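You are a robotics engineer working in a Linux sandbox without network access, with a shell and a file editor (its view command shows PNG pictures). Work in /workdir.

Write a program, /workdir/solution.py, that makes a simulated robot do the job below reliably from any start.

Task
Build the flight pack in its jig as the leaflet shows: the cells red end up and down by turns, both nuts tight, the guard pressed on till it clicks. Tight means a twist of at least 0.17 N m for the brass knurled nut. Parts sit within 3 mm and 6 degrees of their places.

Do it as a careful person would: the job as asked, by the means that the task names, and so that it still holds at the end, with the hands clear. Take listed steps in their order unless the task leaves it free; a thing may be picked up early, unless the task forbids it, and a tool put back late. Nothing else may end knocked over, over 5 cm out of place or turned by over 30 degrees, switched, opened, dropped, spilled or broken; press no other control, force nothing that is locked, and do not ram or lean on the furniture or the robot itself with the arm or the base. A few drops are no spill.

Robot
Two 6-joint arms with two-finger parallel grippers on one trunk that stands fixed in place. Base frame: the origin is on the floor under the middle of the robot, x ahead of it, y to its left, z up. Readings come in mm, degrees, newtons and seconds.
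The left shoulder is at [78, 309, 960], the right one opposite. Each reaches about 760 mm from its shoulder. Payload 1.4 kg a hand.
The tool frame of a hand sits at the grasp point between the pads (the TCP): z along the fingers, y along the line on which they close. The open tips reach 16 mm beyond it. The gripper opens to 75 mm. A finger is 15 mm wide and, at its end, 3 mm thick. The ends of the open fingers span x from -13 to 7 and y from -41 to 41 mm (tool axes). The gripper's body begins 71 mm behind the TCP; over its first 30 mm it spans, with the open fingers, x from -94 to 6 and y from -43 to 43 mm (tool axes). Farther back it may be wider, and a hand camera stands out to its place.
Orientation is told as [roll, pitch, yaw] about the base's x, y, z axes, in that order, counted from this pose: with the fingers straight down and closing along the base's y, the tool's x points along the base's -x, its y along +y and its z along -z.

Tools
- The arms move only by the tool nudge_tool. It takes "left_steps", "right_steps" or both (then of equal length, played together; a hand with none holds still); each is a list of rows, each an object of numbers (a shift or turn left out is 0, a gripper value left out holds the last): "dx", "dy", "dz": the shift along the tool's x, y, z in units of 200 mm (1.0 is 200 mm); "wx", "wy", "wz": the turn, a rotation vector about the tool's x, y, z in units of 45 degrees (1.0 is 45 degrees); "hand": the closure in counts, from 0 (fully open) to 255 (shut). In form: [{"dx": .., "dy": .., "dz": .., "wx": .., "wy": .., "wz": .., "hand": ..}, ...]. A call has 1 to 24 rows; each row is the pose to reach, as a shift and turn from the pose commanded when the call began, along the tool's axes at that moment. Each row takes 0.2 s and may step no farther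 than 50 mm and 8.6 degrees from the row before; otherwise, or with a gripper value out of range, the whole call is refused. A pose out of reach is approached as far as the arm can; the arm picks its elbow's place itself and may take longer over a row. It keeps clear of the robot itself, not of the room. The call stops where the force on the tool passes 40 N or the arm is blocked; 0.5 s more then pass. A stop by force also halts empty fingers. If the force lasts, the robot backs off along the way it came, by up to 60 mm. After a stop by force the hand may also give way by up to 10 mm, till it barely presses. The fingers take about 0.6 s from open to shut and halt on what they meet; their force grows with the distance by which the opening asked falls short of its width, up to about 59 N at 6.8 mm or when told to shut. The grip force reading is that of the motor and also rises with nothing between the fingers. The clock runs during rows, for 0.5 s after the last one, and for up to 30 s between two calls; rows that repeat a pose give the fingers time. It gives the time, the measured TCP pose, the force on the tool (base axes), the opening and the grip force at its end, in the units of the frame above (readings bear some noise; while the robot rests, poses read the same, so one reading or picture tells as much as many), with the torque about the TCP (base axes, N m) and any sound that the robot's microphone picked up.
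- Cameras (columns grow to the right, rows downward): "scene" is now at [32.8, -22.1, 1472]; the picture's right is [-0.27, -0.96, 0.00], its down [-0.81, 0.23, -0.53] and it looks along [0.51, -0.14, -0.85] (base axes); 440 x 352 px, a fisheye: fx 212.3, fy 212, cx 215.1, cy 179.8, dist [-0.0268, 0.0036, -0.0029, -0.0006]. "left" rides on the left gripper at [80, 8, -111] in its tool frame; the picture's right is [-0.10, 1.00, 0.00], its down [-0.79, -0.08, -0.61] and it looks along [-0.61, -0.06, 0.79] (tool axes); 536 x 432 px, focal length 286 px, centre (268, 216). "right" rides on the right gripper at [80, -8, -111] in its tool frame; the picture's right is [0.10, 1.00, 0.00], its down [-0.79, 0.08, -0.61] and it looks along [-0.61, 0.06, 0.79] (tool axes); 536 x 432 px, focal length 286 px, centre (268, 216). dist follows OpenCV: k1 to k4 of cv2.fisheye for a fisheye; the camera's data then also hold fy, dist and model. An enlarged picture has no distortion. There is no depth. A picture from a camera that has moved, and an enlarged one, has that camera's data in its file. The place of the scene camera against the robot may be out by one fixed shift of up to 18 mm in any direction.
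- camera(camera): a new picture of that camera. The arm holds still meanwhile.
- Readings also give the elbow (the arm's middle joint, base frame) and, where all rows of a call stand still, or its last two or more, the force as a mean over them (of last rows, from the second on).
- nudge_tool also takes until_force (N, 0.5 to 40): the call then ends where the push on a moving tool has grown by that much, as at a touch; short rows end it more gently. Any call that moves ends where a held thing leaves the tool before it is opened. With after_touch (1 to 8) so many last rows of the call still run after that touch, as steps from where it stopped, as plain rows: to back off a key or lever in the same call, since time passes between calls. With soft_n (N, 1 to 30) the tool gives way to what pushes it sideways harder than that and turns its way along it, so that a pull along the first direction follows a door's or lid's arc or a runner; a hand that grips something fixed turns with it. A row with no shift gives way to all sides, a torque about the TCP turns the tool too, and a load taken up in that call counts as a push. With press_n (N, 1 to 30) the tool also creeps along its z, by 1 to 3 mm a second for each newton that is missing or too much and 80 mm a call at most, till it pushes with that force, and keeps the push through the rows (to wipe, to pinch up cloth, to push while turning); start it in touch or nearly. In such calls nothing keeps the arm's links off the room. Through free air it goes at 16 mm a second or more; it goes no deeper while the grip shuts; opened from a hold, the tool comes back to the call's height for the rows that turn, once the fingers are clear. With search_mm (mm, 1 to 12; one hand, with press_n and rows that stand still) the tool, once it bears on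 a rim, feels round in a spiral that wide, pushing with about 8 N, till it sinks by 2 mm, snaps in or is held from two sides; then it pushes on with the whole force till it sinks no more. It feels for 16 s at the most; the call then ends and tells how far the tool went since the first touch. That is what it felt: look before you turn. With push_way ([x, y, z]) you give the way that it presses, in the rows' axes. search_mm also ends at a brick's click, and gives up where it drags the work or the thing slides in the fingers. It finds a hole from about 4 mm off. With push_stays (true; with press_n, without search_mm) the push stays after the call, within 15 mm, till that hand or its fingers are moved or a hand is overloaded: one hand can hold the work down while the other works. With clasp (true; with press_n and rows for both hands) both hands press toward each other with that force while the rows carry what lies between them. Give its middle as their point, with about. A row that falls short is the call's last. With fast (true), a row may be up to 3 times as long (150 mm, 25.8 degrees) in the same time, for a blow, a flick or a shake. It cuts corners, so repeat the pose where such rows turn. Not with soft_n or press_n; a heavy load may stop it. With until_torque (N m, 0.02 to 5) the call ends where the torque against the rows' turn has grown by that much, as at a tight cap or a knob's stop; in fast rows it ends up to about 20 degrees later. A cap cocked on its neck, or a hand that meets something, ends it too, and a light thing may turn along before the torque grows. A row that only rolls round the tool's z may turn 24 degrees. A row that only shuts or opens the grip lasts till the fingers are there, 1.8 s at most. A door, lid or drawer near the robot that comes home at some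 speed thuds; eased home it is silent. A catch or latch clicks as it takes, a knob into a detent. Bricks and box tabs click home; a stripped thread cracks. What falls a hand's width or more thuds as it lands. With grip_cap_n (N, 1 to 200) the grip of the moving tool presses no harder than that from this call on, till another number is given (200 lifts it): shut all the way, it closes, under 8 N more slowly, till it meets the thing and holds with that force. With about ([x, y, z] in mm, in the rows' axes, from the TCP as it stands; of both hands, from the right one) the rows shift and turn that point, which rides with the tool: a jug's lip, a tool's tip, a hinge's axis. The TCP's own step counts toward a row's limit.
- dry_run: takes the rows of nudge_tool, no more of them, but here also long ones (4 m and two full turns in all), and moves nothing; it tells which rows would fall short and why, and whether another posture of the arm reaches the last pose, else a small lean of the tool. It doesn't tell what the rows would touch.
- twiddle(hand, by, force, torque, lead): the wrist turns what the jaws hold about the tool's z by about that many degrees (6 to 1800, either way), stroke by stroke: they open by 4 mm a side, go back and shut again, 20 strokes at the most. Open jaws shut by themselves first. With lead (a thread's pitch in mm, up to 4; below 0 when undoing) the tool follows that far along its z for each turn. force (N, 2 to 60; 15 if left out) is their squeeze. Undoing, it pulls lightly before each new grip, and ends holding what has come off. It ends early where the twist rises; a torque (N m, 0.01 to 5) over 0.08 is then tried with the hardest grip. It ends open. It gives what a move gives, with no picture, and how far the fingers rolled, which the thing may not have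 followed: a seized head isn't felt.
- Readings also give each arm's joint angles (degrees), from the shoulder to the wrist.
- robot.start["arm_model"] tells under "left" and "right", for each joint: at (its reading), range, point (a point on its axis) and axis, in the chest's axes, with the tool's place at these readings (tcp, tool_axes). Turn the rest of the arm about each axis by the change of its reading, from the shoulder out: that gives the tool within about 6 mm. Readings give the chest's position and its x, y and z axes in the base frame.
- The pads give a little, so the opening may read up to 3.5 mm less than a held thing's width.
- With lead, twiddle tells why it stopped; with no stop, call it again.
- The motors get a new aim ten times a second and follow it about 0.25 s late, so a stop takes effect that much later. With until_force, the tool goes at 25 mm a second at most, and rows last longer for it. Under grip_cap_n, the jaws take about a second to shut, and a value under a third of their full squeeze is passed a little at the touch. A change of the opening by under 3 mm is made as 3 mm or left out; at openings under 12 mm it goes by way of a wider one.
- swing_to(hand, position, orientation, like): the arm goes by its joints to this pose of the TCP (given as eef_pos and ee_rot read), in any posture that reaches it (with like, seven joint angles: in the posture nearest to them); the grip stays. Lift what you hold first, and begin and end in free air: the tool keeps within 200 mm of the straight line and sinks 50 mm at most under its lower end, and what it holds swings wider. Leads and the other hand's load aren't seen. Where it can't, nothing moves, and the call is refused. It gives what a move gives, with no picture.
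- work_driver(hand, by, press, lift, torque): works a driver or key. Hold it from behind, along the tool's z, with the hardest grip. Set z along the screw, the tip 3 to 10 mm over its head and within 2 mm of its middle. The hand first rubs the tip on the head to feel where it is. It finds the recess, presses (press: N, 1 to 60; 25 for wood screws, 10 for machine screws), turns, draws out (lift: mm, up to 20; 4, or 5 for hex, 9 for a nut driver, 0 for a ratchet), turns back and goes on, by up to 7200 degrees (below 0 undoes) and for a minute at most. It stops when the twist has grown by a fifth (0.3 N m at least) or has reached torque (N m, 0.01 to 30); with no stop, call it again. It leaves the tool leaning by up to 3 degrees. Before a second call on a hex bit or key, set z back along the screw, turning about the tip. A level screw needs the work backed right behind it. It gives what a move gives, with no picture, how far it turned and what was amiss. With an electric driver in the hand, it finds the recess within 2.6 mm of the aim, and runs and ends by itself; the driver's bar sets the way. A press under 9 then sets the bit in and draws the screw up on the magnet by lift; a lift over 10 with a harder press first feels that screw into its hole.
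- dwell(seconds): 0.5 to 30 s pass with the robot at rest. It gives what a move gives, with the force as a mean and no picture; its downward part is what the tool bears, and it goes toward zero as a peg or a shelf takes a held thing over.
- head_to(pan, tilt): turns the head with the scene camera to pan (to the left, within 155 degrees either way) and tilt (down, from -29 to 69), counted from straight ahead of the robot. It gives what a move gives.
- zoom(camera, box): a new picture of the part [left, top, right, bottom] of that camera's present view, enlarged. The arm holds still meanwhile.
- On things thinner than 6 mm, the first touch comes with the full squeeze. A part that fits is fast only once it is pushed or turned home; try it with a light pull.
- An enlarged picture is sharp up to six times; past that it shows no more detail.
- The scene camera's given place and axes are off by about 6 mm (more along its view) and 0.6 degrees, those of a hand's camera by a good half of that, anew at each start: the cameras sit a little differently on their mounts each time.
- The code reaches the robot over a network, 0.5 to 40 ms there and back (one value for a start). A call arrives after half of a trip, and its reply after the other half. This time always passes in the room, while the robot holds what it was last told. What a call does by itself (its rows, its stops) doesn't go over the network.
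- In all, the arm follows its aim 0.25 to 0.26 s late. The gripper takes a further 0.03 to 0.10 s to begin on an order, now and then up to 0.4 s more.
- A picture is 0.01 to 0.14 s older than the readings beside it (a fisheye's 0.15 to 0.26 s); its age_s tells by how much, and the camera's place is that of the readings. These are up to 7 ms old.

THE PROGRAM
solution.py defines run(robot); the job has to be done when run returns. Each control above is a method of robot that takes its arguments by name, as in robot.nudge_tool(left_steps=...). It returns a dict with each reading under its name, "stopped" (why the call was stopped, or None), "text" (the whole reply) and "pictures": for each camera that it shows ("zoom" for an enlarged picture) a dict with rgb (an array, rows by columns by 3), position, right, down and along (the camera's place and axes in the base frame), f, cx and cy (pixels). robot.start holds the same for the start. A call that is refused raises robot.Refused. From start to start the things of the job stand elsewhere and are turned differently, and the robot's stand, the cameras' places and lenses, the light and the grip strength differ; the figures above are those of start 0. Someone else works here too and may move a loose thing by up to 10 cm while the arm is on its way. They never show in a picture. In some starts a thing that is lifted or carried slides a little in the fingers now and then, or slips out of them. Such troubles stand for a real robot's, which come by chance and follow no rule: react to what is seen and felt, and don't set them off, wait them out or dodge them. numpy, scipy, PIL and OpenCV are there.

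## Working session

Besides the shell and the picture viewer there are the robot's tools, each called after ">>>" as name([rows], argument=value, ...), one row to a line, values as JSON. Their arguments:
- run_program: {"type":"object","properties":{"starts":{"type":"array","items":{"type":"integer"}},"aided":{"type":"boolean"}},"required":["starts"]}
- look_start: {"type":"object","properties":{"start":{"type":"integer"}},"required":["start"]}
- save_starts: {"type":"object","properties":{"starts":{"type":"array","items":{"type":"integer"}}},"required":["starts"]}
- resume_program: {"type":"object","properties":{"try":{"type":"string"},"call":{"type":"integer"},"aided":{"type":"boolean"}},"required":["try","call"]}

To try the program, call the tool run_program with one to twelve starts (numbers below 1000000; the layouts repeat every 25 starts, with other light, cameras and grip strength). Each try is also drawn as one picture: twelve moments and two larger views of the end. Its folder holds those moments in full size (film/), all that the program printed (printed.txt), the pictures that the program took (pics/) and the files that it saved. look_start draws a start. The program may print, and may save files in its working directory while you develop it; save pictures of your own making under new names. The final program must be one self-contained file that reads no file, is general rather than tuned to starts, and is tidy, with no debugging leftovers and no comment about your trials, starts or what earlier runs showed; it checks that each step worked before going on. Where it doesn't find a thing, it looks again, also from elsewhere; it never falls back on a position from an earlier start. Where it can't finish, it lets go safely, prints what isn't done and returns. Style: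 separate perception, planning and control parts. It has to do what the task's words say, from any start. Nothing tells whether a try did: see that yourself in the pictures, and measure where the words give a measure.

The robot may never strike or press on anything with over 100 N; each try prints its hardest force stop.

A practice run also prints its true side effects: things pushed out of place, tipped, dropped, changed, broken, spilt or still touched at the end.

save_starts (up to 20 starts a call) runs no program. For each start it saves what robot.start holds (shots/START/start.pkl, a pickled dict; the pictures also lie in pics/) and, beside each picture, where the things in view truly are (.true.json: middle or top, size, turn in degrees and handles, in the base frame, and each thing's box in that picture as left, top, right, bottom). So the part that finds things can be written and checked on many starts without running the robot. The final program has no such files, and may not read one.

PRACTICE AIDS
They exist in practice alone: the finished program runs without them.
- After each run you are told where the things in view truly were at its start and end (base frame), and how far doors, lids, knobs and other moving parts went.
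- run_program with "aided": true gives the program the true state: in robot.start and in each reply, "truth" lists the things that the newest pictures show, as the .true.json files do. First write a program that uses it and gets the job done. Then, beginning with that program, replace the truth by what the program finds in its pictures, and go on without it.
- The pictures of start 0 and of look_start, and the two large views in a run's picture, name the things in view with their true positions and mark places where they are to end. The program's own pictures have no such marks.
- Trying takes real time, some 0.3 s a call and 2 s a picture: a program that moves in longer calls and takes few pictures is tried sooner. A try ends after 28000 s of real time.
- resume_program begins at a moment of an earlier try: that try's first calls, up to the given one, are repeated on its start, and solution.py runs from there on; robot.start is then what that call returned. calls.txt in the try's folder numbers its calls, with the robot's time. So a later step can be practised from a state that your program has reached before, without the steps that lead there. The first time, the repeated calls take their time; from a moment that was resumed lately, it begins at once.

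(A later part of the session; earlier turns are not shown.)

```bash
cd /workdir; cat src/a_base.py src/b_shapes.py src/c_colours.py src/d_parts.py
```

```text
"""Builds the flight pack in its jig.

The file has four parts: geometry (poses, shapes of the parts), perception (finding the parts and
fitting their shapes to the pictures), planning (reach, clearance, grasps) and control (the arms
and the assembly steps). Lengths are in mm, angles in radians unless a name says degrees.
"""
import itertools

import cv2
import numpy as np
from scipy.linalg import block_diag
from scipy.optimize import linprog
from scipy.spatial import ConvexHull
from scipy.spatial.transform import Rotation

cv2.setNumThreads(1)

# ======================================================================================
# Geometry
# ======================================================================================

DEG = np.pi / 180
UP = np.array([0.0, 0.0, 1.0])
FINGERS_DOWN = np.diag([-1.0, 1.0, -1.0])


def unit(v):
    v = np.asarray(v, float)
    return v / np.maximum(np.linalg.norm(v, axis=-1, keepdims=True), 1e-12)


def rot(vector):
    return Rotation.from_rotvec(vector).as_matrix()


def rotvec(matrix):
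    return Rotation.from_matrix(matrix).as_rotvec()


def pose(position=(0, 0, 0), axes=None):
    out = np.eye(4)
    out[:3, 3] = position
    if axes is not None:
        out[:3, :3] = axes
    return out


def flat_pose(x, y, z, yaw=0.0):
    return pose((x, y, z), rot(UP * yaw))


def inverse(t):
    return pose(-t[:3, :3].T @ t[:3, 3], t[:3, :3].T)


def apply(t, points):
    return np.asarray(points, float) @ t[:3, :3].T + t[:3, 3]


def shifted(t, shift):
    return pose(t[:3, 3] + shift, t[:3, :3])


def nudged(t, twist):
    """The pose after a small shift and turn along its own axes."""
    return t @ pose(twist[:3], rot(twist[3:]))


def twist_between(a, b):
    d = inverse(a) @ b
    return np.r_[d[:3, 3], rotvec(d[:3, :3])]


def blend(a, b, share):
    turn = rotvec(a[:3, :3].T @ b[:3, :3])
    return pose(a[:3, 3] + share * (b[:3, 3] - a[:3, 3]), a[:3, :3] @ rot(turn * share))


def yaw_of(t):
    return np.arctan2(t[1, 0], t[0, 0])


def tilt_of(t):
    return np.arccos(np.clip(t[2, 2], -1, 1))


def wrap(angle, period=2 * np.pi):
    return (angle + period / 2) % period - period / 2


def orthonormal(matrix):
    u, _, vt = np.linalg.svd(matrix)
    return u @ vt


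def spread(shift, turn_deg):
    """Standard deviations of a pose along its own axes."""
    return np.r_[np.broadcast_to(shift, 3), np.broadcast_to(turn_deg, 3) * DEG].astype(float)


class Frame:
    """A pose that may ride on another frame."""

    def __init__(self, local, parent=None):
        self.local = local
        self.parent = parent

    @property
    def world(self):
        return self.local if self.parent is None else self.parent.world @ self.local

    def chain(self):
        return [self] + (self.parent.chain() if self.parent else [])

    def attach(self, parent):
        world = self.world
        self.parent = parent
        self.local = world if parent is None else inverse(parent.world) @ world


class Prism:
    """An upright box (half sizes hx, hy, corner radius r) or cylinder (radius r alone)."""

    def __init__(self, material, z0, z1, x=0.0, y=0.0, hx=None, hy=None, r=0.0, rims='tb', sides=True):
        self.material, self.z0, self.z1, self.x, self.y, self.r = material, z0, z1, x, y, r
        self.round = hx is None
        self.hx, self.hy = (r, r) if self.round else (hx, hy)
        self.rims, self.sides = rims, sides

    def outline(self, step):
        """Points and tangents along the outline, without the rounded corners of a box."""
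        if self.round:
            count = max(12, int(round(2 * np.pi * self.r / step / 4)) * 4)
            a = (np.arange(count) + 0.5) * 2 * np.pi / count
            return self.r * np.c_[np.cos(a), np.sin(a)] + (self.x, self.y), np.c_[-np.sin(a), np.cos(a)]
        points, tangents = [], []
        for axis, half, other in ((0, self.hx, self.hy), (1, self.hy, self.hx)):
            along = stations(self.r - half, half - self.r, step)
            for side in (-other, other):
                p = np.c_[along, np.full(len(along), side)]
                points.append(p if axis == 0 else p[:, ::-1])
                tangents.append(np.tile(np.eye(2)[axis], (len(along), 1)))
        return np.vstack(points) + (self.x, self.y), np.vstack(tangents)

    def skin(self, step):
        """Points spread over the surface."""
        x, y, z = (np.linspace(low, high, int((high - low) / step) + 2)
                   for low, high in ((-self.hx, self.hx), (-self.hy, self.hy), (self.z0, self.z1)))
        if self.round:
            rim, face = self.outline(step)[0], np.array(box_points(x, y))
            face = face[np.hypot(*face.T) < self.r]
        else:
            rim = np.array(box_points(x, y[[0, -1]]) + box_points(x[[0, -1]], y)) + (self.x, self.y)
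            face = np.array(box_points(x[1:-1], y[1:-1])).reshape(-1, 2)
        rings = [(rim, height) for height in z] + [(face + (self.x, self.y), height) for height in z[[0, -1]]]
        return np.vstack([np.c_[xy, np.full(len(xy), height)] for xy, height in rings])

    def uprights(self):
        """Centres of the upright roundings, whose silhouettes depend on the view."""
        if self.round:
            return [(self.x, self.y, 0, 0)]
        return [(self.x + i * (self.hx - self.r), self.y + j * (self.hy - self.r), i, j)
                for i in (-1, 1) for j in (-1, 1)]


def box_points(*spans):
    return list(itertools.product(*spans))


def stations(low, high, step):
    """Evenly spread positions between two ends; short stretches get them closer together."""
    length = high - low
    if length < 0.8:
        return np.zeros(0)
    count = int(round(max(length / (2 * step), min(length / step * 1.4, 8), 1)))
    return low + length * (np.arange(count) + 0.5) / count


def prism_table(prisms):
    return np.array([[p.x, p.y, p.hx, p.hy, p.z0, p.z1, p.round] for p in prisms], float).reshape(-1, 7)


def slab(origin, inverse_dir, low, high):
    a, b = (low - origin) * inverse_dir, (high - origin) * inverse_dir
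    return np.minimum(a, b), np.maximum(a, b)


def prism_spans(table, origin, dirs):
    """Where rays enter and leave each prism, and through which face (0 x, 1 y, 2 end)."""
    x, y, hx, hy, z0, z1, is_round = table.T
    dx, dy, dz = dirs.T[:, :, None]
    x_in, x_out = slab(origin[0], 1 / dx, x - hx, x + hx)
    y_in, y_out = slab(origin[1], 1 / dy, y - hy, y + hy)
    k = is_round > 0
    if k.any():
        ox, oy = origin[0] - x[k], origin[1] - y[k]
        a, b = dx * dx + dy * dy, dx * ox + dy * oy
        disc = b * b - a * (ox * ox + oy * oy - hx[k] ** 2)
        root = np.where(disc > 0, np.sqrt(np.abs(disc)), -1.0)
        x_in[:, k], x_out[:, k] = (-b - root) / a, (-b + root) / a
        y_in[:, k], y_out[:, k] = -np.inf, np.inf
    z_in, z_out = slab(origin[2], 1 / dz, z0, z1)
    t_in = np.maximum(np.maximum(x_in, y_in), z_in)
    t_out = np.minimum(np.minimum(x_out, y_out), z_out)
    return t_in, t_out, 2 * (t_in == z_in) + (t_in == y_in), 2 * (t_out == z_out) + (t_out == y_out)


class Shape:
    """Solid prisms; the holes pierce the first of them, the marks are painted on."""

    def __init__(self, solids, holes=(), marks=(), step=2.5):
        self.solids, self.holes, self.marks = list(solids), list(holes), list(marks)
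        drawn = self.solids + self.marks
        self.table, self.hole_table = prism_table(drawn), prism_table(self.holes)
        self.materials = np.array([MATERIALS.index(p.material) for p in drawn])
        t = self.table
        self.low = np.r_[(t[:, :2] - t[:, 2:4]).min(0), t[:, 4].min()]
        self.high = np.r_[(t[:, :2] + t[:, 2:4]).max(0), t[:, 5].max()]
        self.corners = np.array(box_points(*zip(self.low, self.high)))
        points, tangents, self.upright = [], [], []
        for p in drawn + self.holes:
            xy, tangent = p.outline(step)
            for z in [z for z, rim in ((p.z1, 't'), (p.z0, 'b')) if rim in p.rims]:
                points.append(np.c_[xy, np.full(len(xy), z)])
                tangents.append(np.c_[tangent, np.zeros(len(xy))])
            if p.sides:
                self.upright += [(*u, p.r, z) for u in p.uprights() for z in stations(p.z0, p.z1, step)]
        self.points, self.tangents = np.vstack(points), np.vstack(tangents)
        self.upright = np.array(self.upright).reshape(-1, 6)
        self.skin = np.vstack([p.skin(max(step, 4.0)) for p in self.solids])
        self.centre = (self.low + self.high) / 2

    def edges(self, eye):
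        """Points and tangents of the edges for an eye at that place; the last item tells which count."""
        x, y, i, j, r, z = np.tile(self.upright, (2, 1)).T
        side = np.repeat([1, -1], len(self.upright))
        dx, dy = eye[0] - x, eye[1] - y
        a = np.arctan2(dy, dx) + side * np.arccos(np.clip(r / np.maximum(np.hypot(dx, dy), 1e-6), 0, 1))
        outer = (np.cos(a) * i >= 0) & (np.sin(a) * j >= 0)
        points = np.vstack([self.points, np.c_[x + r * np.cos(a), y + r * np.sin(a), z]])
        tangents = np.vstack([self.tangents, np.tile(UP, (len(x), 1))])
        return points, tangents, np.r_[np.ones(len(self.points), bool), outer]

    def cast(self, origin, dirs):
        """Distance, material, face number and flatness of the first surface along each ray."""
        t_in, t_out, face, _ = prism_spans(self.table, origin, dirs)
        rows = np.arange(len(dirs))
        if self.holes:
            h_in, h_out, _, h_face = prism_spans(self.hole_table, origin, dirs)
            inside = (h_in <= t_in[:, :1] + 0.01) & (t_in[:, :1] < h_out)
            which, through = inside.argmax(1), inside.any(1)
            t_in[:, 0] = np.where(through, h_out[rows, which], t_in[:, 0])
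            face[:, 0] = np.where(through, h_face[rows, which] + 4, face[:, 0])
        t_in[(t_in >= t_out - 0.005) | (t_in < 0)] = np.inf
        first = t_in.argmin(1)
        face = face[rows, first]
        return t_in[rows, first], self.materials[first], first * 8 + face, face % 4 >= 2


class Hull:
    """A convex piece of the gripper; its edges are those of its silhouette."""

    def __init__(self, points, step=1.5):
        self.corners = np.array(points, float)
        hull = ConvexHull(self.corners)
        self.planes = np.unique(hull.equations.round(5), axis=0)
        self.low, self.high = self.corners.min(0), self.corners.max(0)
        rows = []
        for i, j in itertools.combinations(range(len(points)), 2):
            faces = [k for k, face in enumerate(hull.simplices) if i in face and j in face]
            if len(faces) == 2:
                a, b = self.corners[[i, j]]
                rows += [np.r_[a + unit(b - a) * s, unit(b - a), hull.equations[faces].ravel()]
                         for s in stations(0, np.linalg.norm(b - a), step)]
        self.points, self.tangents, self.face_a, self.face_b = np.split(np.array(rows), [3, 6, 10], axis=1)

    def edges(self, eye):
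        return self.points, self.tangents, (self.face_a @ np.r_[eye, 1]) * (self.face_b @ np.r_[eye, 1]) < 0

    def cast(self, origin, dirs):
        slope = dirs @ self.planes[:, :3].T
        t = -(self.planes[:, :3] @ origin + self.planes[:, 3]) / np.where(slope == 0, 1e-12, slope)
        t_in = np.where(slope < 0, t, -np.inf).max(1)
        t_out = np.where(slope >= 0, t, np.inf).min(1)
        zeros = np.zeros(len(dirs), int)
        return np.where((t_in < t_out) & (t_in > 0), t_in, np.inf), zeros + MATERIALS.index('robot'), zeros, zeros > 0


class Body(Frame):
    def __init__(self, name, shape, local, parent=None):
        super().__init__(local, parent)
        self.name, self.shape = name, shape

    @property
    def centre(self):
        return apply(self.world, self.shape.centre)

    @property
    def outline(self):
        return apply(self.world, self.shape.corners)


# Colour of each material on a level and on an upright face, in a picture where the table top reads 200.
COLOURS = dict(
    table=((200, 200, 200), (150, 150, 150)), robot=((24, 24, 24), (24, 24, 24)), black=((43, 45, 50), (19, 20, 21)),
    grey=((108, 114, 124), (50, 50, 52)), white=((190, 190, 190), (135, 137, 136)),
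    steel=((148, 146, 143), (106, 105, 106)), wood=((184, 168, 132), (102, 89, 63)), red=((166, 34, 29), (104, 21, 18)),
    orange=((206, 98, 34), (105, 44, 13)), green=((32, 99, 42), (18, 55, 24)), yellow=((201, 169, 41), (132, 106, 12)),
    copper=((160, 118, 38), (100, 72, 24)), gold=((95, 72, 26), (70, 52, 20)), blue=((79, 98, 121), (40, 50, 63)),
    teal=((32, 118, 100), (30, 84, 69)), brass=((146, 104, 31), (122, 92, 34)))
MATERIALS = list(COLOURS)

POSTS = (-75.0, 75.0)
POCKETS = [(i - 2.5) * 21.5 for i in range(6)]
RACK_HOLES = box_points((-52.0, 0.0, 52.0), (-28.0, 28.0))
CONNECTOR_X = 26.0
POST_TOP = 93.0


def bar(material, height):
    return Prism(material, 0, height, hx=84, hy=13.5, r=3)


def post_holes(radius, height):
    return [Prism(None, 0, height, x=x, r=radius, sides=False) for x in POSTS]


def patch(material, z, **outline):
    return Prism(material, z - 0.1, z + 0.05, rims='t', sides=False, **outline)


# Each shape has its long axis along x, its red end toward -x and its underside at z = 0.
SHAPES = dict(
    jig=Shape([Prism('grey', 5.5, 14.5, hx=94, hy=24, r=4), Prism('wood', 0, 5.5, hx=109.8, hy=34)],
              [Prism(None, 5.5, 14.5, hx=84.6, hy=14.1, sides=False)],
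              [patch('red', 14.55, x=-90, hx=3.9, hy=20), Prism('red', 5.8, 14.1, x=-79, y=-24, hx=13, hy=0.1)]),
    rack=Shape([Prism('wood', 0, 19.6, hx=74, hy=48)],
               [Prism(None, 4, 19.6, x=x, y=y, r=10.1, rims='t', sides=False) for x, y in RACK_HOLES], step=4),
    stand=Shape([Prism('wood', 0, 3.4, hx=62, hy=20)] + [Prism('wood', 3.4, 13.4, x=x, hx=3.9, hy=17.9)
                                                         for x in (-50, 50)], step=4),
    shell=Shape([bar('black', 23.9)] + [Prism(m, 23.9, 54.5, x=x, r=4.45) for m, x in zip(('red', 'steel'), POSTS)]
                + [Prism('steel', 54.5, POST_TOP, x=x, r=2.5, rims='') for x in POSTS],
                [Prism(None, 4, 23.9, x=x, r=9.56, rims='t', sides=False) for x in POCKETS],
                [Prism(('red', 'white')[i % 2], 11.6, 22, x=x, y=y, hx=6.1, hy=0.1)
                 for i, x in enumerate(POCKETS) for y in (-13.5, 13.5)]
                + [patch('gold', 4.05, x=x, r=4.9) for x in POCKETS]),
    cell=Shape([Prism('teal', 0, 52.7, r=9), Prism('red', 52.7, 63.9, r=9, rims='t'),
                Prism('steel', 63.9, 65, r=4.4, rims='t', sides=False)],
               marks=[Prism('steel', -0.05, 0.1, r=7.2, rims='b', sides=False)]),
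    spacer=Shape([bar('orange', 9.8)],
                 [Prism(None, 0, 9.8, x=x, r=9.74, sides=False) for x in POCKETS] + post_holes(2.83, 9.8)),
    board=Shape([bar('green', 1.8), Prism('yellow', 1.8, 12, x=CONNECTOR_X, hx=10.5, hy=6.6, r=1.5, rims='b'),
                 Prism('yellow', 12, 19.4, x=CONNECTOR_X, hx=7.8, hy=4, r=1.5, rims='t')], post_holes(2.87, 1.8),
                [patch('copper', 1.8, x=x, y=-9.3, hx=17.1, hy=1.7) for x in (-43, 0, 43)]),
    cover=Shape([bar('blue', 9.7)],
                post_holes(2.72, 9.7) + [Prism(None, 0, 9.7, x=CONNECTOR_X, hx=11.64, hy=7.64, sides=False)]),
    nut=Shape([Prism('brass', 3, 12.4, r=11.15), Prism('brass', 0, 3, r=6, rims='', sides=False)],
              [Prism(None, 3, 12.4, r=2.7, rims='t', sides=False)], step=1.5),
    guard=Shape([Prism('red', 0, 14.1, hx=10.4, hy=6.6, r=2)], step=1.5),
    leaflet=Shape([Prism('table', 0, 290, y=5, hx=220, hy=5)], step=14))

# How many times a shape looks the same in a full turn about its z; 0 for a round one.
SYMMETRY = dict(jig=1, rack=2, stand=2, shell=1, cell=0, spacer=2, board=1, cover=1, nut=0, guard=2)


def resting(name, turn):
    """The pose of a shape that is turned over like that and lies on the plane z = 0, its middle over the origin."""
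    shape, axes = SHAPES[name], rot(np.array(turn) * DEG)
    middle = axes @ shape.centre
    return pose((-middle[0], -middle[1], -(shape.corners @ axes.T)[:, 2].min()), axes)


UPRIGHT, OVER, SIDEWAYS = (0, 0, 0), (180, 0, 0), (90, 0, 0)


def finger_piece(sections, sign):
    """Sections give z, the front and back x, and the thickness at front and back."""
    return Hull([(x, sign * t, z) for z, front, back, thick, thin in sections
                 for x, t in ((front, 0), (front, thick), (back, 0), (back, thin))])


FINGER_SECTIONS = [(16, 6.2, -5.8, 2.7, 2.2), (-12.8, 7.8, -26.5, 6.4, 2.5), (-42, 8.6, -46, 17.7, 5),
                   (-68, 9.3, -100, 27.8, 14)]
FINGER_HULLS = {sign: [finger_piece(FINGER_SECTIONS[k:k + 2], sign) for k in range(3)] for sign in (-1, 1)}
PALM_HULLS = [
    Hull(box_points((-96, 10), (-46, 46), (-105, -67))),
    Hull(box_points((-80, -8), (-36, 36), (-200, -105))),
    Hull([(x, y, z) for x, z in ((64, -92), (100, -120), (82, -146), (0, -130), (0, -110)) for y in (-30, 30)])]
```

```bash
cd /workdir; cat src/e_fit.py src/f_find.py
```

```text
# ======================================================================================
# Perception
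# ======================================================================================

TABLE_Z = 740.0
DARK = 14.0
PALETTE = np.array(list(COLOURS.values()), np.float32)
TO_TONE = np.array([[0.3, 0.5, 0.2], [1, -1, 0], [-0.5, -0.5, 1]], np.float32)


def tone(rgb):
    """Logarithmic brightness and two colour ratios."""
    return np.log(np.maximum(rgb, 0) + DARK) @ TO_TONE.T


def likeness(seen, expected):
    """How well tones match, from 0 to 1; shade changes brightness and weakens colour."""
    colour = expected[..., 1:]
    strength = np.linalg.norm(colour, axis=-1)
    way = colour / np.maximum(strength, 1e-3)[..., None]
    miss = seen[..., 1:] - colour
    along = (miss * way).sum(-1)
    across = (miss * miss).sum(-1) - along * along
    cost = (((seen[..., 0] - expected[..., 0]) / 0.55) ** 2 + (along / (0.13 + 0.28 * strength)) ** 2
            + across / (0.11 + 0.09 * strength) ** 2)
    return 1 / (1 + cost / 3) ** 2


def table_colour(rgb):
    """The commonest bright, nearly neutral colour of a picture."""
    pixels = rgb[::4, ::4].reshape(-1, 3).astype(np.float32)
    t = tone(pixels)
    keep = (t[:, 0] > np.percentile(t[:, 0], 60)) & (np.abs(t[:, 1]) < 0.3) & (np.abs(t[:, 2]) < 0.3)
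    return np.median(pixels[keep], axis=0) if keep.sum() > 50 else np.full(3, 170.0, np.float32)


def camera_pose(picture):
    return pose(picture['position'], orthonormal(np.array([picture[k] for k in ('right', 'down', 'along')]).T))


class View:
    """A white-balanced picture and the frame of its camera."""

    def __init__(self, picture, camera):
        self.camera, self.f = camera, picture['f']
        self.centre = np.array([picture['cx'], picture['cy']]) - 0.5
        self.size = np.array(picture['rgb'].shape[1::-1])
        self.raw = picture['rgb']
        self.balance(table_colour(self.raw))

    def balance(self, white):
        self.rgb = self.raw.astype(np.float32) * (200 / np.asarray(white, np.float32))

    def project(self, points):
        local = apply(inverse(self.camera.world), points)
        return self.centre + self.f * local[..., :2] / np.maximum(local[..., 2:], 1.0)

    def rays(self, pixels):
        flat = (pixels - self.centre) / self.f
        return unit(np.concatenate([flat, np.ones_like(flat[..., :1])], -1) @ self.camera.world[:3, :3].T)

    def at_height(self, pixels, z):
        eye, rays = self.camera.world[:3, 3], self.rays(np.asarray(pixels, float))
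        return eye + rays * (z - eye[2]) / rays[..., 2:]

    def inside(self, pixels, border):
        return ((pixels > border) & (pixels < self.size - 1 - border)).all(-1)

    def sample(self, pixels, image=None):
        return cv2.remap(self.rgb if image is None else image, pixels.astype(np.float32), None, cv2.INTER_LINEAR,
                         borderMode=cv2.BORDER_REPLICATE)


def cast(bodies, eye, rays):
    """The first surface along each ray: distance, material, face, flatness and body number."""
    depth = np.where(rays[:, 2] < -0.01, (TABLE_Z - eye[2]) / np.minimum(rays[:, 2], -0.01), 1e4)
    material, face = np.zeros(len(rays), int), np.zeros(len(rays), int)
    level, owner = np.ones(len(rays), bool), np.full(len(rays), -1)
    for number, body in enumerate(bodies):
        back = inverse(body.world)
        origin, dirs = apply(back, eye), rays @ back[:3, :3].T + 1e-9
        near, far = slab(origin, 1 / dirs, body.shape.low, body.shape.high)
        near, far = near.max(1), far.min(1)
        k = np.flatnonzero((near < far) & (near < depth) & (far > 0))
        if len(k):
            t, m, f, flat = body.shape.cast(origin, dirs[k])
            won = t < depth[k]
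            k = k[won]
            depth[k], material[k], face[k], level[k] = t[won], m[won], f[won] + 1000 * (number + 1), flat[won]
            owner[k] = number
    return depth, material, face, level, owner


class Edges:
    """The visible edge points of some bodies in one view, with the colours expected on both sides."""

    def __init__(self, view, targets, bodies):
        self.view, self.targets = view, targets
        eye = view.camera.world[:3, 3]
        points, tangents, owner, index = [], [], [], []
        for number, body in enumerate(targets):
            p, t, counts = body.shape.edges(apply(inverse(body.world), eye))
            points.append(apply(body.world, p[counts]))
            tangents.append(t[counts] @ body.world[:3, :3].T)
            owner.append(np.full(counts.sum(), number))
            index.append(np.flatnonzero(counts))
        self.points, tangents = np.vstack(points), np.vstack(tangents)
        self.owner, self.index = np.concatenate(owner), np.concatenate(index)
        self.pixels = view.project(self.points)
        along = view.project(self.points + tangents * 0.1) - self.pixels
        self.normals = unit(along)[:, ::-1] * (1, -1)
        self.length = np.linalg.norm(along, axis=1) * 10
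        self.keep(view.inside(self.pixels, 4))
        distance = np.linalg.norm(self.points - eye, axis=1)
        self.keep(cast(bodies, eye, unit(self.points - eye))[0] > distance - 0.5)
        offsets = np.array([-2.6, -0.7, 0.7, 2.6])
        beside = self.pixels[:, None] + self.normals[:, None] * offsets[:, None]
        _, material, face, level, _ = (a.reshape(-1, 4) for a in cast(bodies, eye, view.rays(beside).reshape(-1, 3)))
        self.material, self.level = material[:, [0, 3]], level[:, [0, 3]]
        self.tones = tone(PALETTE[self.material, 1 - self.level])
        contrast = np.linalg.norm(self.tones[:, 1] - self.tones[:, 0], axis=1)
        kind = material * 2 + level
        clean = (kind[:, 0] == kind[:, 1]) & (kind[:, 2] == kind[:, 3])
        crease = self.material[:, 0] == self.material[:, 1]
        self.weight = np.where(clean, 1, 0.15) * np.where(crease, 0.5, 1) * np.clip(self.length, 0.2, 1)
        self.keep((contrast > 0.12) & (face[:, 1] != face[:, 2]))

    def keep(self, mask):
        for name, value in list(vars(self).items()):
            if isinstance(value, np.ndarray):
                setattr(self, name, value[mask])

    def __len__(self):
        return len(self.points)

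    def scores(self, before, after, tones):
        """How much a step between two tones looks like the expected edge, from 0 to 1."""
        step, wanted = after - before, tones[..., 1, :] - tones[..., 0, :]
        size = np.linalg.norm(step, axis=-1) + 1e-6
        cosine = (step * wanted).sum(-1) / (size * np.linalg.norm(wanted, axis=-1))
        a, b = likeness(before, tones[..., 0, :]), likeness(after, tones[..., 1, :])
        match = np.sqrt(np.maximum(a, b) * (0.1 + 0.9 * np.minimum(a, b)))
        return match * np.clip(0.45 + 0.55 * cosine, 0.05, 1) * size / (size + 0.15)

    def search(self, reach):
        """Edge candidates along each normal: their offsets in pixels and their scores."""
        steps = np.arange(-reach - 4, reach + 4.01, 0.5)
        line = self.pixels[:, None] + self.normals[:, None] * steps[:, None]
        sideways = (self.normals[:, ::-1] * (1, -1))[:, None]
        rgb = sum(self.view.sample(line + sideways * k) for k in (-1.2, 0, 1.2)) / 3
        tones = tone(rgb)
        n = len(steps)
        before = (tones[:, 2:n - 14] + tones[:, 4:n - 12]) / 2
        after = (tones[:, 12:n - 4] + tones[:, 14:n - 2]) / 2
        slope = 2 * (rgb[:, 8:n - 6] - rgb[:, 6:n - 8]) + 2 * (rgb[:, 9:n - 5] - rgb[:, 5:n - 9]) \
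            + (rgb[:, 10:n - 4] - rgb[:, 4:n - 10])
        slope = np.linalg.norm(slope, axis=-1)
        left, middle, right = slope[:, :-2], slope[:, 1:-1], slope[:, 2:]
        peak = (middle >= left) & (middle > right) & (middle > 18)
        score = np.where(peak, self.scores(before, after, self.tones[:, None]), 0)
        offset = steps[8:n - 8] + 0.25 * (right - left) / np.maximum(2 * middle - left - right, 1e-6)
        best = np.argsort(-score, axis=1)[:, :4]
        self.score = np.take_along_axis(score, best, 1)
        self.offset = np.where(self.score > 0, np.take_along_axis(offset, best, 1), 1e3)

    def pull(self):
        """Pixels that each point moves along its normal for each mm of shift in the world."""
        camera = self.view.camera.world
        local = apply(inverse(camera), self.points)
        slant = (self.normals * local[:, :2]).sum(1) / local[:, 2]
        return (np.c_[self.normals, -slant] * self.view.f / local[:, 2:]) @ camera[:3, :3].T

    def jacobian(self, frames):
        pull = self.pull()
        out = np.zeros((len(self), 6 * len(frames)))
        for k, frame in enumerate(frames):
            sign = np.array([float(frame in body.chain()) for body in self.targets])[self.owner]
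            sign -= frame in self.view.camera.chain()
            world = frame.world
            moment = np.cross(self.points - world[:3, 3], pull)
            out[:, 6 * k:6 * k + 6] = sign[:, None] * np.c_[pull @ world[:3, :3], moment @ world[:3, :3]]
        return out

    def choose(self, predicted, width):
        """The likeliest candidate of each point: its offset and the trust in it."""
        fit = self.score / (1 + ((self.offset - predicted[:, None]) / width) ** 2) ** 2
        best = fit.argmax(1)[:, None]
        return np.take_along_axis(self.offset, best, 1)[:, 0], np.take_along_axis(fit, best, 1)[:, 0]

    def best_shift(self, reach):
        """The shift of all points in the picture, up to so many pixels, that suits the edges best."""
        stride = max(1.5, reach / 14)
        tones = tone(cv2.GaussianBlur(self.view.rgb, (0, 0), 0.5 * stride))
        k = np.linspace(0, len(self) - 1, min(len(self), 260)).astype(int)
        grid = np.arange(-reach, reach + 0.1, stride)
        shifts = np.stack(np.meshgrid(grid, grid), -1).reshape(-1, 2)
        spots, gap = self.pixels[k, None] + shifts, self.normals[k, None] * (1 + 0.6 * stride)
        score = self.scores(self.view.sample(spots - gap, tones), self.view.sample(spots + gap, tones),
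                            self.tones[k, None])
        ways = (np.arctan2(*self.normals[k].T) // (np.pi / 4)).astype(int) % 4
        total = (1 / np.sqrt(np.bincount(ways)[ways])) @ score
        return shifts[np.argmax(total * (1 - 0.1 * (shifts ** 2).sum(1) / reach ** 2))]


class Fit:
    """Moves the free frames, within their spreads, till the bodies' edges lie on those in the views."""

    NOISE = 1.0

    def __init__(self, views, targets, bodies, free):
        self.views, self.targets, self.bodies = views, targets, bodies
        self.frames = list(free)
        self.prior = [frame.local.copy() for frame in self.frames]
        self.stiffness = np.diag(1 / np.concatenate([free[frame] for frame in self.frames]) ** 2)
        self.information = self.stiffness
        self.edges = []

    def move(self, step):
        for k, frame in enumerate(self.frames):
            frame.local = nudged(frame.local, step[6 * k:6 * k + 6])

    def solve(self, jacobian, offset, weight):
        strain = np.concatenate([twist_between(p, f.local) for p, f in zip(self.prior, self.frames)])
        weighted = jacobian.T * (weight / self.NOISE ** 2)
        self.information = weighted @ jacobian + self.stiffness
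        return np.linalg.solve(self.information, weighted @ offset - self.stiffness @ strain)

    def coarse(self, reach_mm, targets=None, views=None):
        """Brings the targets near their place in each view by a plain search in the picture."""
        rows, offsets = [], []
        for view in views or self.views:
            edges = Edges(view, targets or self.targets, self.bodies)
            if len(edges) > 12:
                scale = np.median(np.linalg.norm(edges.pull(), axis=1))
                rows.append(edges.jacobian(self.frames))
                offsets.append(edges.normals @ edges.best_shift(min(reach_mm * scale, 120)))
        if rows:
            offset = np.concatenate(offsets)
            self.move(self.solve(np.vstack(rows), offset, np.full(len(offset), 2 / len(offset))))
        return self

    def refine(self, *reaches):
        """One round of edge search for each reach in pixels."""
        for reach in reaches:
            self.edges = [e for e in (Edges(view, self.targets, self.bodies) for view in self.views) if len(e)]
            if not self.edges:
                break
            for edges in self.edges:
                edges.search(reach)
            blocks = [edges.jacobian(self.frames) for edges in self.edges]
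            jacobian, weight = np.vstack(blocks), np.concatenate([e.weight for e in self.edges])
            step = np.zeros(jacobian.shape[1])
            for width in np.geomspace(reach, max(0.9, reach / 6), 7):
                chosen = [e.choose(block @ step, width) for e, block in zip(self.edges, blocks)]
                offset, trust = (np.concatenate(c) for c in zip(*chosen))
                step = self.solve(jacobian, offset, weight * trust / max(1, width / 2) ** 2)
            for edges, block in zip(self.edges, blocks):
                edges.found, edges.trust = edges.choose(block @ step, 1.5)
                edges.miss = edges.found - block @ step
            self.move(step)
        return self

    def support(self, body, views=None):
        """The share of a body's visible edge that was found where the fit has it, and its point count."""
        found = total = 0.0
        for edges in self.edges:
            if views is None or edges.view in views:
                mine = edges.owner == self.targets.index(body)
                found += edges.weight[mine] @ (edges.trust[mine] > 0.16)
                total += edges.weight[mine].sum()
        return found / max(total, 1e-6), total

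    def covariance(self, frame):
        k = 6 * self.frames.index(frame)
        return np.linalg.inv(self.information)[k:k + 6, k:k + 6]


SORTED_MATERIALS = ('table', 'black', 'grey', 'wood', 'red', 'orange', 'green', 'yellow', 'blue', 'teal', 'brass')
LOOKALIKES = dict(brass=('wood', 'gold', 'copper', 'yellow', 'orange'), red=('orange',), blue=('grey',),
                  green=('teal',), teal=('green',), black=('grey',))


def image_grid(view, stride):
    columns, rows = (np.arange(0, size, stride) + (stride - 1) / 2 for size in view.size // stride * stride)
    return np.stack(np.meshgrid(columns, rows), -1)


class Map:
    """Where each material shows in some views, as seen from above; what known bodies explain is left out."""

    CELL = 2.0

    def __init__(self, views, low, high):
        self.views = views
        self.xy = np.stack(np.meshgrid(*(np.arange(a, b, self.CELL) for a, b in zip(low, high)), indexing='ij'), -1)
        palette = tone(np.array([COLOURS[name][0] for name in SORTED_MATERIALS], np.float32))
        self.chances, self.layers = [], {}
        for view in views:
            chance = likeness(tone(view.sample(image_grid(view, 2)))[:, :, None], palette) ** 2
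            self.chances.append(chance / (chance.sum(-1, keepdims=True) + 0.003))

    def explain(self, bodies):
        self.layers = {}
        for view, chance in zip(self.views, self.chances):
            rays = view.rays(image_grid(view, 2)).reshape(-1, 3)
            _, material, _, _, owner = cast(bodies, view.camera.world[:3, 3], rays)
            material = np.where(owner >= 0, material, -1).reshape(chance.shape[:2])
            for k, name in enumerate(SORTED_MATERIALS):
                explained = np.isin(material, [MATERIALS.index(m) for m in (name, 'robot', *LOOKALIKES.get(name, ()))])
                chance[..., k] *= cv2.dilate(explained.astype(np.uint8), np.ones((3, 3))) == 0

    def dark_line(self, start, way, across, length, turns, slides):
        """The nearest marked dark line on the table from a start; it runs square to the way, give or take the turns."""
        along, lines = np.arange(-length / 2, length / 2, 6.0), []
        for turn, slide in itertools.product(turns, slides):
            axes = rot(UP * (way + turn))
            points = start + np.array(box_points(across, along + slide, [0])) @ axes.T
            light = np.full(len(points), np.nan)
            for view in self.views:
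                pixels = view.project(points)
                seen = tone(view.sample(pixels.reshape(len(across), -1, 2)))[..., 0].ravel()
                light = np.where(view.inside(pixels, 0), seen, light)
            light = light.reshape(len(across), -1)
            dip = np.nan_to_num(np.clip(np.minimum(light[:-8], light[8:]) - light[4:-4], -0.05, 0.15)).mean(1)
            lines += [(d, a, pose(start + axes @ (a, slide, 0), axes)) for d, a in zip(dip, across[4:-4])]
        strongest = max(line[0] for line in lines)
        nearest = min(a for d, a, _ in lines if d >= 0.6 * strongest)
        return max((line for line in lines if line[1] <= nearest + 8), key=lambda line: line[0])[2]

    def layer(self, name, height):
        if (name, height) not in self.layers:
            points = np.dstack([self.xy, np.full(self.xy.shape[:2], TABLE_Z + height)])
            out = np.zeros(self.xy.shape[:2], np.float32)
            for view, chance in zip(self.views, self.chances):
                pixels = view.project(points)
                plane = np.ascontiguousarray(chance[..., SORTED_MATERIALS.index(name)])
                out = np.maximum(out, view.sample((pixels - 0.5) / 2, plane) * view.inside(pixels, 0))
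            self.layers[name, height] = out
        return self.layers[name, height]

    def stencils(self, shape, rest):
        """Weights for each material and height of a shape seen from above, with a margin that counts against it."""
        half = int(np.linalg.norm(apply(rest, shape.corners)[:, :2], axis=1).max() / self.CELL) + 5
        line = np.arange(-half, half + 1) * self.CELL
        spots = np.stack(np.meshgrid(line, line, [0.0], indexing='ij'), -1).reshape(-1, 3)
        eye, back = UP * 5000, inverse(rest)
        depth, material, _, _ = shape.cast(apply(back, eye), unit(spots - eye) @ back[:3, :3].T + 1e-9)
        hit = np.isfinite(depth).reshape(len(line), -1)
        height = np.round((5000 - np.minimum(depth, 5000)) / 5).reshape(hit.shape) * 5
        masks = {}
        for name in SORTED_MATERIALS:
            mine = hit & (material.reshape(hit.shape) == MATERIALS.index(name))
            for z in np.unique(height[mine]):
                if (mine & (height == z)).sum() >= min(10, hit.sum() / 4):
                    masks[name, z] = (mine & (height == z)).astype(np.float32)
        total = sum(np.sqrt(mask.sum()) for mask in masks.values())
        out = {key: mask / np.sqrt(mask.sum()) / total for key, mask in masks.items()}
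        main = max(masks, key=lambda key: masks[key].sum())
        margin = (cv2.dilate(masks[main], np.ones((7, 7))) > 0) & (cv2.dilate(masks[main], np.ones((3, 3))) == 0)
        margin &= ~hit | (material.reshape(hit.shape) != MATERIALS.index(main[0]))
        out[main] = out[main] - 0.6 * margin / max(margin.sum(), 1)
        return out

    def candidates(self, shape, rest, yaws, count):
        """The likeliest places of a shape that rests in that way, with their scores."""
        stencils = self.stencils(shape, rest)
        best, best_yaw = np.full(self.xy.shape[:2], -1.0), np.zeros(self.xy.shape[:2])
        for yaw in yaws:
            score = 0
            for key, stencil in stencils.items():
                middle = (len(stencil) - 1) / 2
                turn = cv2.getRotationMatrix2D((middle, middle), yaw / DEG, 1)
                turned = cv2.warpAffine(stencil.astype(np.float32), turn, stencil.shape)
                score = score + cv2.filter2D(self.layer(*key), -1, turned, borderType=cv2.BORDER_CONSTANT)
            best_yaw[score > best] = yaw
            best = np.maximum(best, score)
        found = []
        for _ in range(count):
            at = np.unravel_index(best.argmax(), best.shape)
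            if best[at] < 0.08:
                break
            found.append((best[at], flat_pose(*self.xy[at], TABLE_Z, best_yaw[at]) @ rest))
            best[np.linalg.norm(self.xy - self.xy[at], axis=-1) < 14] = -1
        return found


def agreement(body, views, bodies):
    """How well the colours inside a body's outline match it, from 0 to 1; each material has a say."""
    match, materials = [], []
    for view in views:
        corners = view.project(body.outline)
        low, high = np.maximum(corners.min(0), 0), np.minimum(corners.max(0), view.size - 1)
        if (high - low).min() > 3:
            stride = max(1.0, np.sqrt(np.prod(high - low) / 5000))
            grid = np.stack(np.meshgrid(*(np.arange(a, b, stride) for a, b in zip(low, high))), -1)
            _, material, _, level, owner = cast(bodies, view.camera.world[:3, 3], view.rays(grid).reshape(-1, 3))
            expected = PALETTE[material, 1 - level]
            mine = owner == bodies.index(body)
            match.append(likeness(tone(view.sample(grid)).reshape(-1, 3), tone(expected))[mine])
            materials.append(material[mine])
    if not sum(map(len, match)):
        return 0.0
    match, materials = np.concatenate(match), np.concatenate(materials)
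    return float(np.average(match, weights=np.bincount(materials)[materials] ** -0.5))
```

```bash
cd /workdir; cat src/g_scene.py src/h_kin.py
```

```text
FLAT = spread((6, 6, 0.01), (0.01, 0.01, 6))
PROPPED = spread((6, 6, 0.5), (3, 4, 6))
LOOSE_PARTS = ('shell', 'board', 'spacer', 'cover', 'nut', 'nut', 'guard')


class Trouble(Exception):
    """A step did not work out as planned."""


def fisheye_pixels(picture, directions):
    """Where directions in a fisheye camera's axes show in its picture."""
    across = np.hypot(directions[:, 0], directions[:, 1])
    angle = np.arctan2(across, directions[:, 2])
    radius = angle * (1 + sum(k * angle ** (2 * i + 2) for i, k in enumerate(picture['dist'])))
    flat = directions[:, :2] * (radius / np.maximum(across, 1e-9))[:, None]
    return flat * (picture['f'], picture['fy']) + (picture['cx'], picture['cy'])


def zoom_box(pixels, size, least):
    """A box of the picture's proportions round some pixels, at least that wide and inside the picture."""
    size = np.asarray(size, float)
    low, high = np.clip(pixels.min(0), 0, size), np.clip(pixels.max(0), 0, size)
    half = size / 2 * min(1, max(((high - low) / size).max(), least / size[0]))
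    middle = np.clip((low + high) / 2, half, size - half)
    return [int(v) for v in np.r_[middle - half, middle + half]]


class Scene:
    """What is known of the things on the table, and the head camera that looks at them."""

    TILT_DEG = 58

    def __init__(self, robot):
        self.robot = robot
        self.bodies, self.walls, self.leaflet = [], [], None
        self.lens = self.head = self.camera = self.white = None

    def named(self, name):
        return [body for body in self.bodies if body.name == name]

    def aim_head(self):
        self.robot.head_to(pan=0, tilt=self.TILT_DEG)
        self.robot.dwell(seconds=1)
        self.lens = self.robot.camera(camera='scene')['pictures']['scene']
        given = camera_pose(self.lens)
        self.head = Frame(pose(given[:3, 3]))
        self.camera = Frame(pose(axes=given[:3, :3]), self.head)

    def view(self, points, least=74):
        """An enlarged picture from the head that holds these points."""
        pixels = fisheye_pixels(self.lens, apply(inverse(self.camera.world), points))
        box = zoom_box(pixels, self.lens['rgb'].shape[1::-1], least)
        view = View(self.robot.zoom(camera='scene', box=box)['pictures']['zoom'], self.camera)
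        if self.white is not None:
            view.balance(self.white)
        return view

    def overview(self):
        """Enlarged pictures of the whole table."""
        views = [self.view(np.array(box_points((340, 740), (y - 170, y + 170), [TABLE_Z]))) for y in (-330, 0, 330)]
        return views, Map(views, (300, -600), (770, 600))

    def find(self, name, chart, rests=(UPRIGHT,), others=()):
        """The best supported new body of that kind on a map, or None."""
        shape, turns = SHAPES[name], SYMMETRY[name]
        best, best_quality = None, 0.25
        for rest in rests:
            step = 5 if shape.high[0] > 30 else 12
            yaws = np.arange(0, 360 / max(turns, 1) if turns or rest == SIDEWAYS else 1, step) * DEG
            candidates = chart.candidates(shape, resting(name, rest), yaws, 3)
            for score, place in candidates:
                if score < 0.7 * candidates[0][0]:
                    break
                body = Body(name, shape, place)
                if name == 'board':
                    self.raise_to(body, 14)
                quality = self.settle(body, chart.views, self.bodies + [*others, body],
                                      PROPPED if name == 'board' else FLAT)
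                if quality > best_quality:
                    best, best_quality = body, quality
        return best

    def raise_to(self, body, height):
        """Slides a body along the head camera's line of sight till its origin is at that height."""
        ray = body.local[:3, 3] - self.camera.world[:3, 3]
        body.local = shifted(body.local, ray * (TABLE_Z + height - body.local[2, 3]) / ray[2])

    def drape(self, board):
        """Lays the board on whatever is under it."""
        others = np.vstack([apply(b.world, b.shape.skin) for b in self.bodies if b is not board])
        for _ in range(3):
            flat = flat_pose(*board.local[:2, 3], TABLE_Z, yaw_of(board.local))
            under = apply(inverse(flat), others)
            under = np.vstack([under[(np.abs(under) < (84, 15, 26)).all(1)], board.shape.corners * (1, 1, 0)])
            x_slope, y_slope, height = linprog([6, 0, 1], -np.c_[under[:, :2], np.ones(len(under))], -under[:, 2],
                                               bounds=[(-0.25, 0.25), (-0.1, 0.1), (0, None)]).x
            board.local = pose(board.local[:3, 3], flat[:3, :3] @ rot(np.arctan([y_slope, -x_slope, 0])))
            self.raise_to(board, height)

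    def settle(self, body, views, bodies, freedom=FLAT):
        """Fits one body to the views and tells how well it is borne out, from 0 to 1."""
        stand = Frame(pose(body.centre, rot(UP * yaw_of(body.world))))
        body.attach(stand)
        fit = Fit(views, [body], bodies, {stand: freedom}).coarse(14).refine(8, 5, 3, 2)
        body.attach(None)
        share, count = fit.support(body)
        return share * min(1, count / 20) * agreement(body, views, bodies)

    def fill_rack(self, views):
        """A cell for each hole of the rack that shows one, the right way up."""
        rack, = self.named('rack')
        cells = [Body('cell', SHAPES['cell'], rack.world @ pose((x, y, 4))) for x, y in RACK_HOLES]
        self.bodies += cells
        for cell, (x, y) in zip(cells, RACK_HOLES):
            options = [rack.world @ pose((x, y, 4)) @ resting('cell', rest) for rest in (UPRIGHT, OVER)]
            scores = []
            for cell.local in options:
                scores.append(agreement(cell, views, self.bodies))
            cell.local = options[int(np.argmax(scores))]
            if max(scores) < 0.2:
                self.bodies.remove(cell)

    def survey(self):
        """Finds the fixtures, the parts and the edges of the room, and corrects the head camera's height and tilt."""
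        views, chart = self.overview()
        for name in ('jig', 'rack', 'stand') + LOOSE_PARTS:
            body = self.find(name, chart)
            if body is None and name in ('jig', 'rack'):
                raise Trouble(f'the {name} was not found')
            if body is not None:
                before = len(self.bodies)
                self.bodies.append(body)
                if name == 'rack':
                    self.fill_rack(views)
                chart.explain(self.bodies[before:])
        for board in self.named('board'):
            self.drape(board)
        self.adjust(views)
        self.find_room(chart)
        return views

    def adjust(self, views):
        rack, = self.named('rack')
        free = {self.head: spread((0.01, 0.01, 12), (0.6, 0.6, 0.01))}
        for body in self.bodies:
            if body.name == 'cell':
                body.attach(rack)
            else:
                free[body] = (PROPPED if body.local[2, 3] > TABLE_Z + 0.5 else FLAT) * (3, 3, 1, 1, 1, 1)
        Fit(views, self.bodies, self.bodies, free).refine(5, 3, 2, 2)
        for cell in self.named('cell'):
            cell.attach(None)

    def find_room(self, chart):
        """The walls of the corner and the leaflet show as dark lines where they meet the table."""
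        jig = self.named('jig')[0].world[:3, 3]
        self.walls = [chart.dark_line(jig, way * DEG, np.arange(280, 500, 2.5), 260, [0], [way * 6.5])
                      for way in (-45, 45)]
        foot = chart.dark_line(jig, 0, np.arange(90, 240, 2.0), 430, np.arange(-6, 6.1) * DEG, np.arange(-40, 41, 10))
        self.leaflet = Body('leaflet', SHAPES['leaflet'], foot @ flat_pose(0, 0, 0, -90 * DEG))


# ======================================================================================
# Planning
# ======================================================================================

MOVING_JOINTS = [0, 1, 3, 4, 5, 6]


def skew(v):
    return np.array([[0, -v[2], v[1]], [v[2], 0, -v[0]], [-v[1], v[0], 0]])


class Kinematics:
    """Forward and inverse kinematics of one arm, in the terms of its readings."""

    def __init__(self, start, side):
        model = start['arm_model'][side]
        chest = pose(start['chest position'], orthonormal(np.array(start['chest axes']).T))
        self.zero = np.array(model['at'])[MOVING_JOINTS] * DEG
        self.limits = np.array(model['range'])[MOVING_JOINTS] * DEG
        self.points = apply(chest, np.array(model['point'])[MOVING_JOINTS])
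        self.axes = unit(np.array(model['axis'])[MOVING_JOINTS] @ chest[:3, :3].T)
        self.tool = chest @ pose(model['tcp'], orthonormal(np.array(model['tool_axes']).T))
        tool, points, axes = self.chain(np.array([0, 0, 90, 90, 90, 0]) * DEG)
        self.base = points[0]
        self.signs = np.sign([axes[0, 2], axes[4, 0], axes[5, 2]])
        wrist = np.r_[points[5, :2], points[4, 2]]
        self.wrist = apply(inverse(tool), wrist)
        self.shoulder = np.array([points[1, 0] - self.base[0], points[1, 2]])
        self.upper = points[2, 2] - points[1, 2]
        fore = points[3] - points[2]
        self.fore, self.fore_angle = np.hypot(fore[0], fore[2]), np.arctan2(fore[0], fore[2])
        self.link = points[3, 2] - wrist[2]

    def chain(self, q):
        t, points, axes = np.eye(4), [], []
        for point, axis, angle in zip(self.points, self.axes, q - self.zero):
            points.append(apply(t, point))
            axes.append(t[:3, :3] @ axis)
            k = skew(axis)
            turn = np.eye(3) + np.sin(angle) * k + (1 - np.cos(angle)) * k @ k
            t = t @ pose(point - turn @ point, turn)
        return t @ self.tool, np.array(points), np.array(axes)

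    def forward(self, q):
        return self.chain(q)[0]

    def jacobian(self, q):
        """Shift and turn of the tool along the base axes for each joint."""
        tool, points, axes = self.chain(q)
        return np.vstack([np.cross(axes, tool[:3, 3] - points).T, axes.T])

    def solve(self, tools):
        """Joint angles for one or many tool poses, and the angle left to the nearest limit."""
        axes = tools[..., :3, :3]
        wrist = tools[..., :3, 3] + axes @ self.wrist
        dx, dy = wrist[..., 0] - self.base[0], wrist[..., 1] - self.base[1]
        swing = np.arctan2(dy, dx)
        m = axes @ FINGERS_DOWN
        c, s = np.cos(swing)[..., None], np.sin(swing)[..., None]
        row0, row1 = c * m[..., 0, :] + s * m[..., 1, :], c * m[..., 1, :] - s * m[..., 0, :]
        pitch = np.arctan2(row0[..., 2], m[..., 2, 2])
        side = np.arcsin(np.clip(-row1[..., 2], -1, 1))
        roll = np.arctan2(row1[..., 0], row1[..., 1])
        r = np.hypot(dx, dy) + self.link * np.sin(pitch) - self.shoulder[0]
        z = wrist[..., 2] + self.link * np.cos(pitch) - self.shoulder[1]
        cosine = (r * r + z * z - self.upper ** 2 - self.fore ** 2) / (2 * self.upper * self.fore)
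        bend = np.arccos(np.clip(cosine, -1, 1))
        q2 = np.arctan2(r, z) - np.arctan2(self.fore * np.sin(bend), self.upper + self.fore * np.cos(bend))
        q3 = bend - self.fore_angle + np.pi / 2
        q = np.stack([self.signs[0] * swing, q2, q3, pitch + np.pi - q2 - q3, np.pi / 2 + self.signs[1] * side,
                      self.signs[2] * roll], -1)
        room = np.minimum(q - self.limits[:, 0], self.limits[:, 1] - q).min(-1)
        return q, np.minimum(room, np.where(cosine < 1, (bend - 14 * DEG) / 2, 1 - cosine - 7 * DEG))

    def exact(self, tool):
        q = self.solve(tool)[0]
        for _ in range(2):
            at = self.forward(q)
            miss = np.r_[tool[:3, 3] - at[:3, 3], 200 * rotvec(tool[:3, :3] @ at[:3, :3].T)]
            j = self.jacobian(q) * np.repeat([1, 200], 3)[:, None]
            q = q + np.linalg.solve(j.T @ j + 20 * np.eye(6), j.T @ miss)
        return q
```

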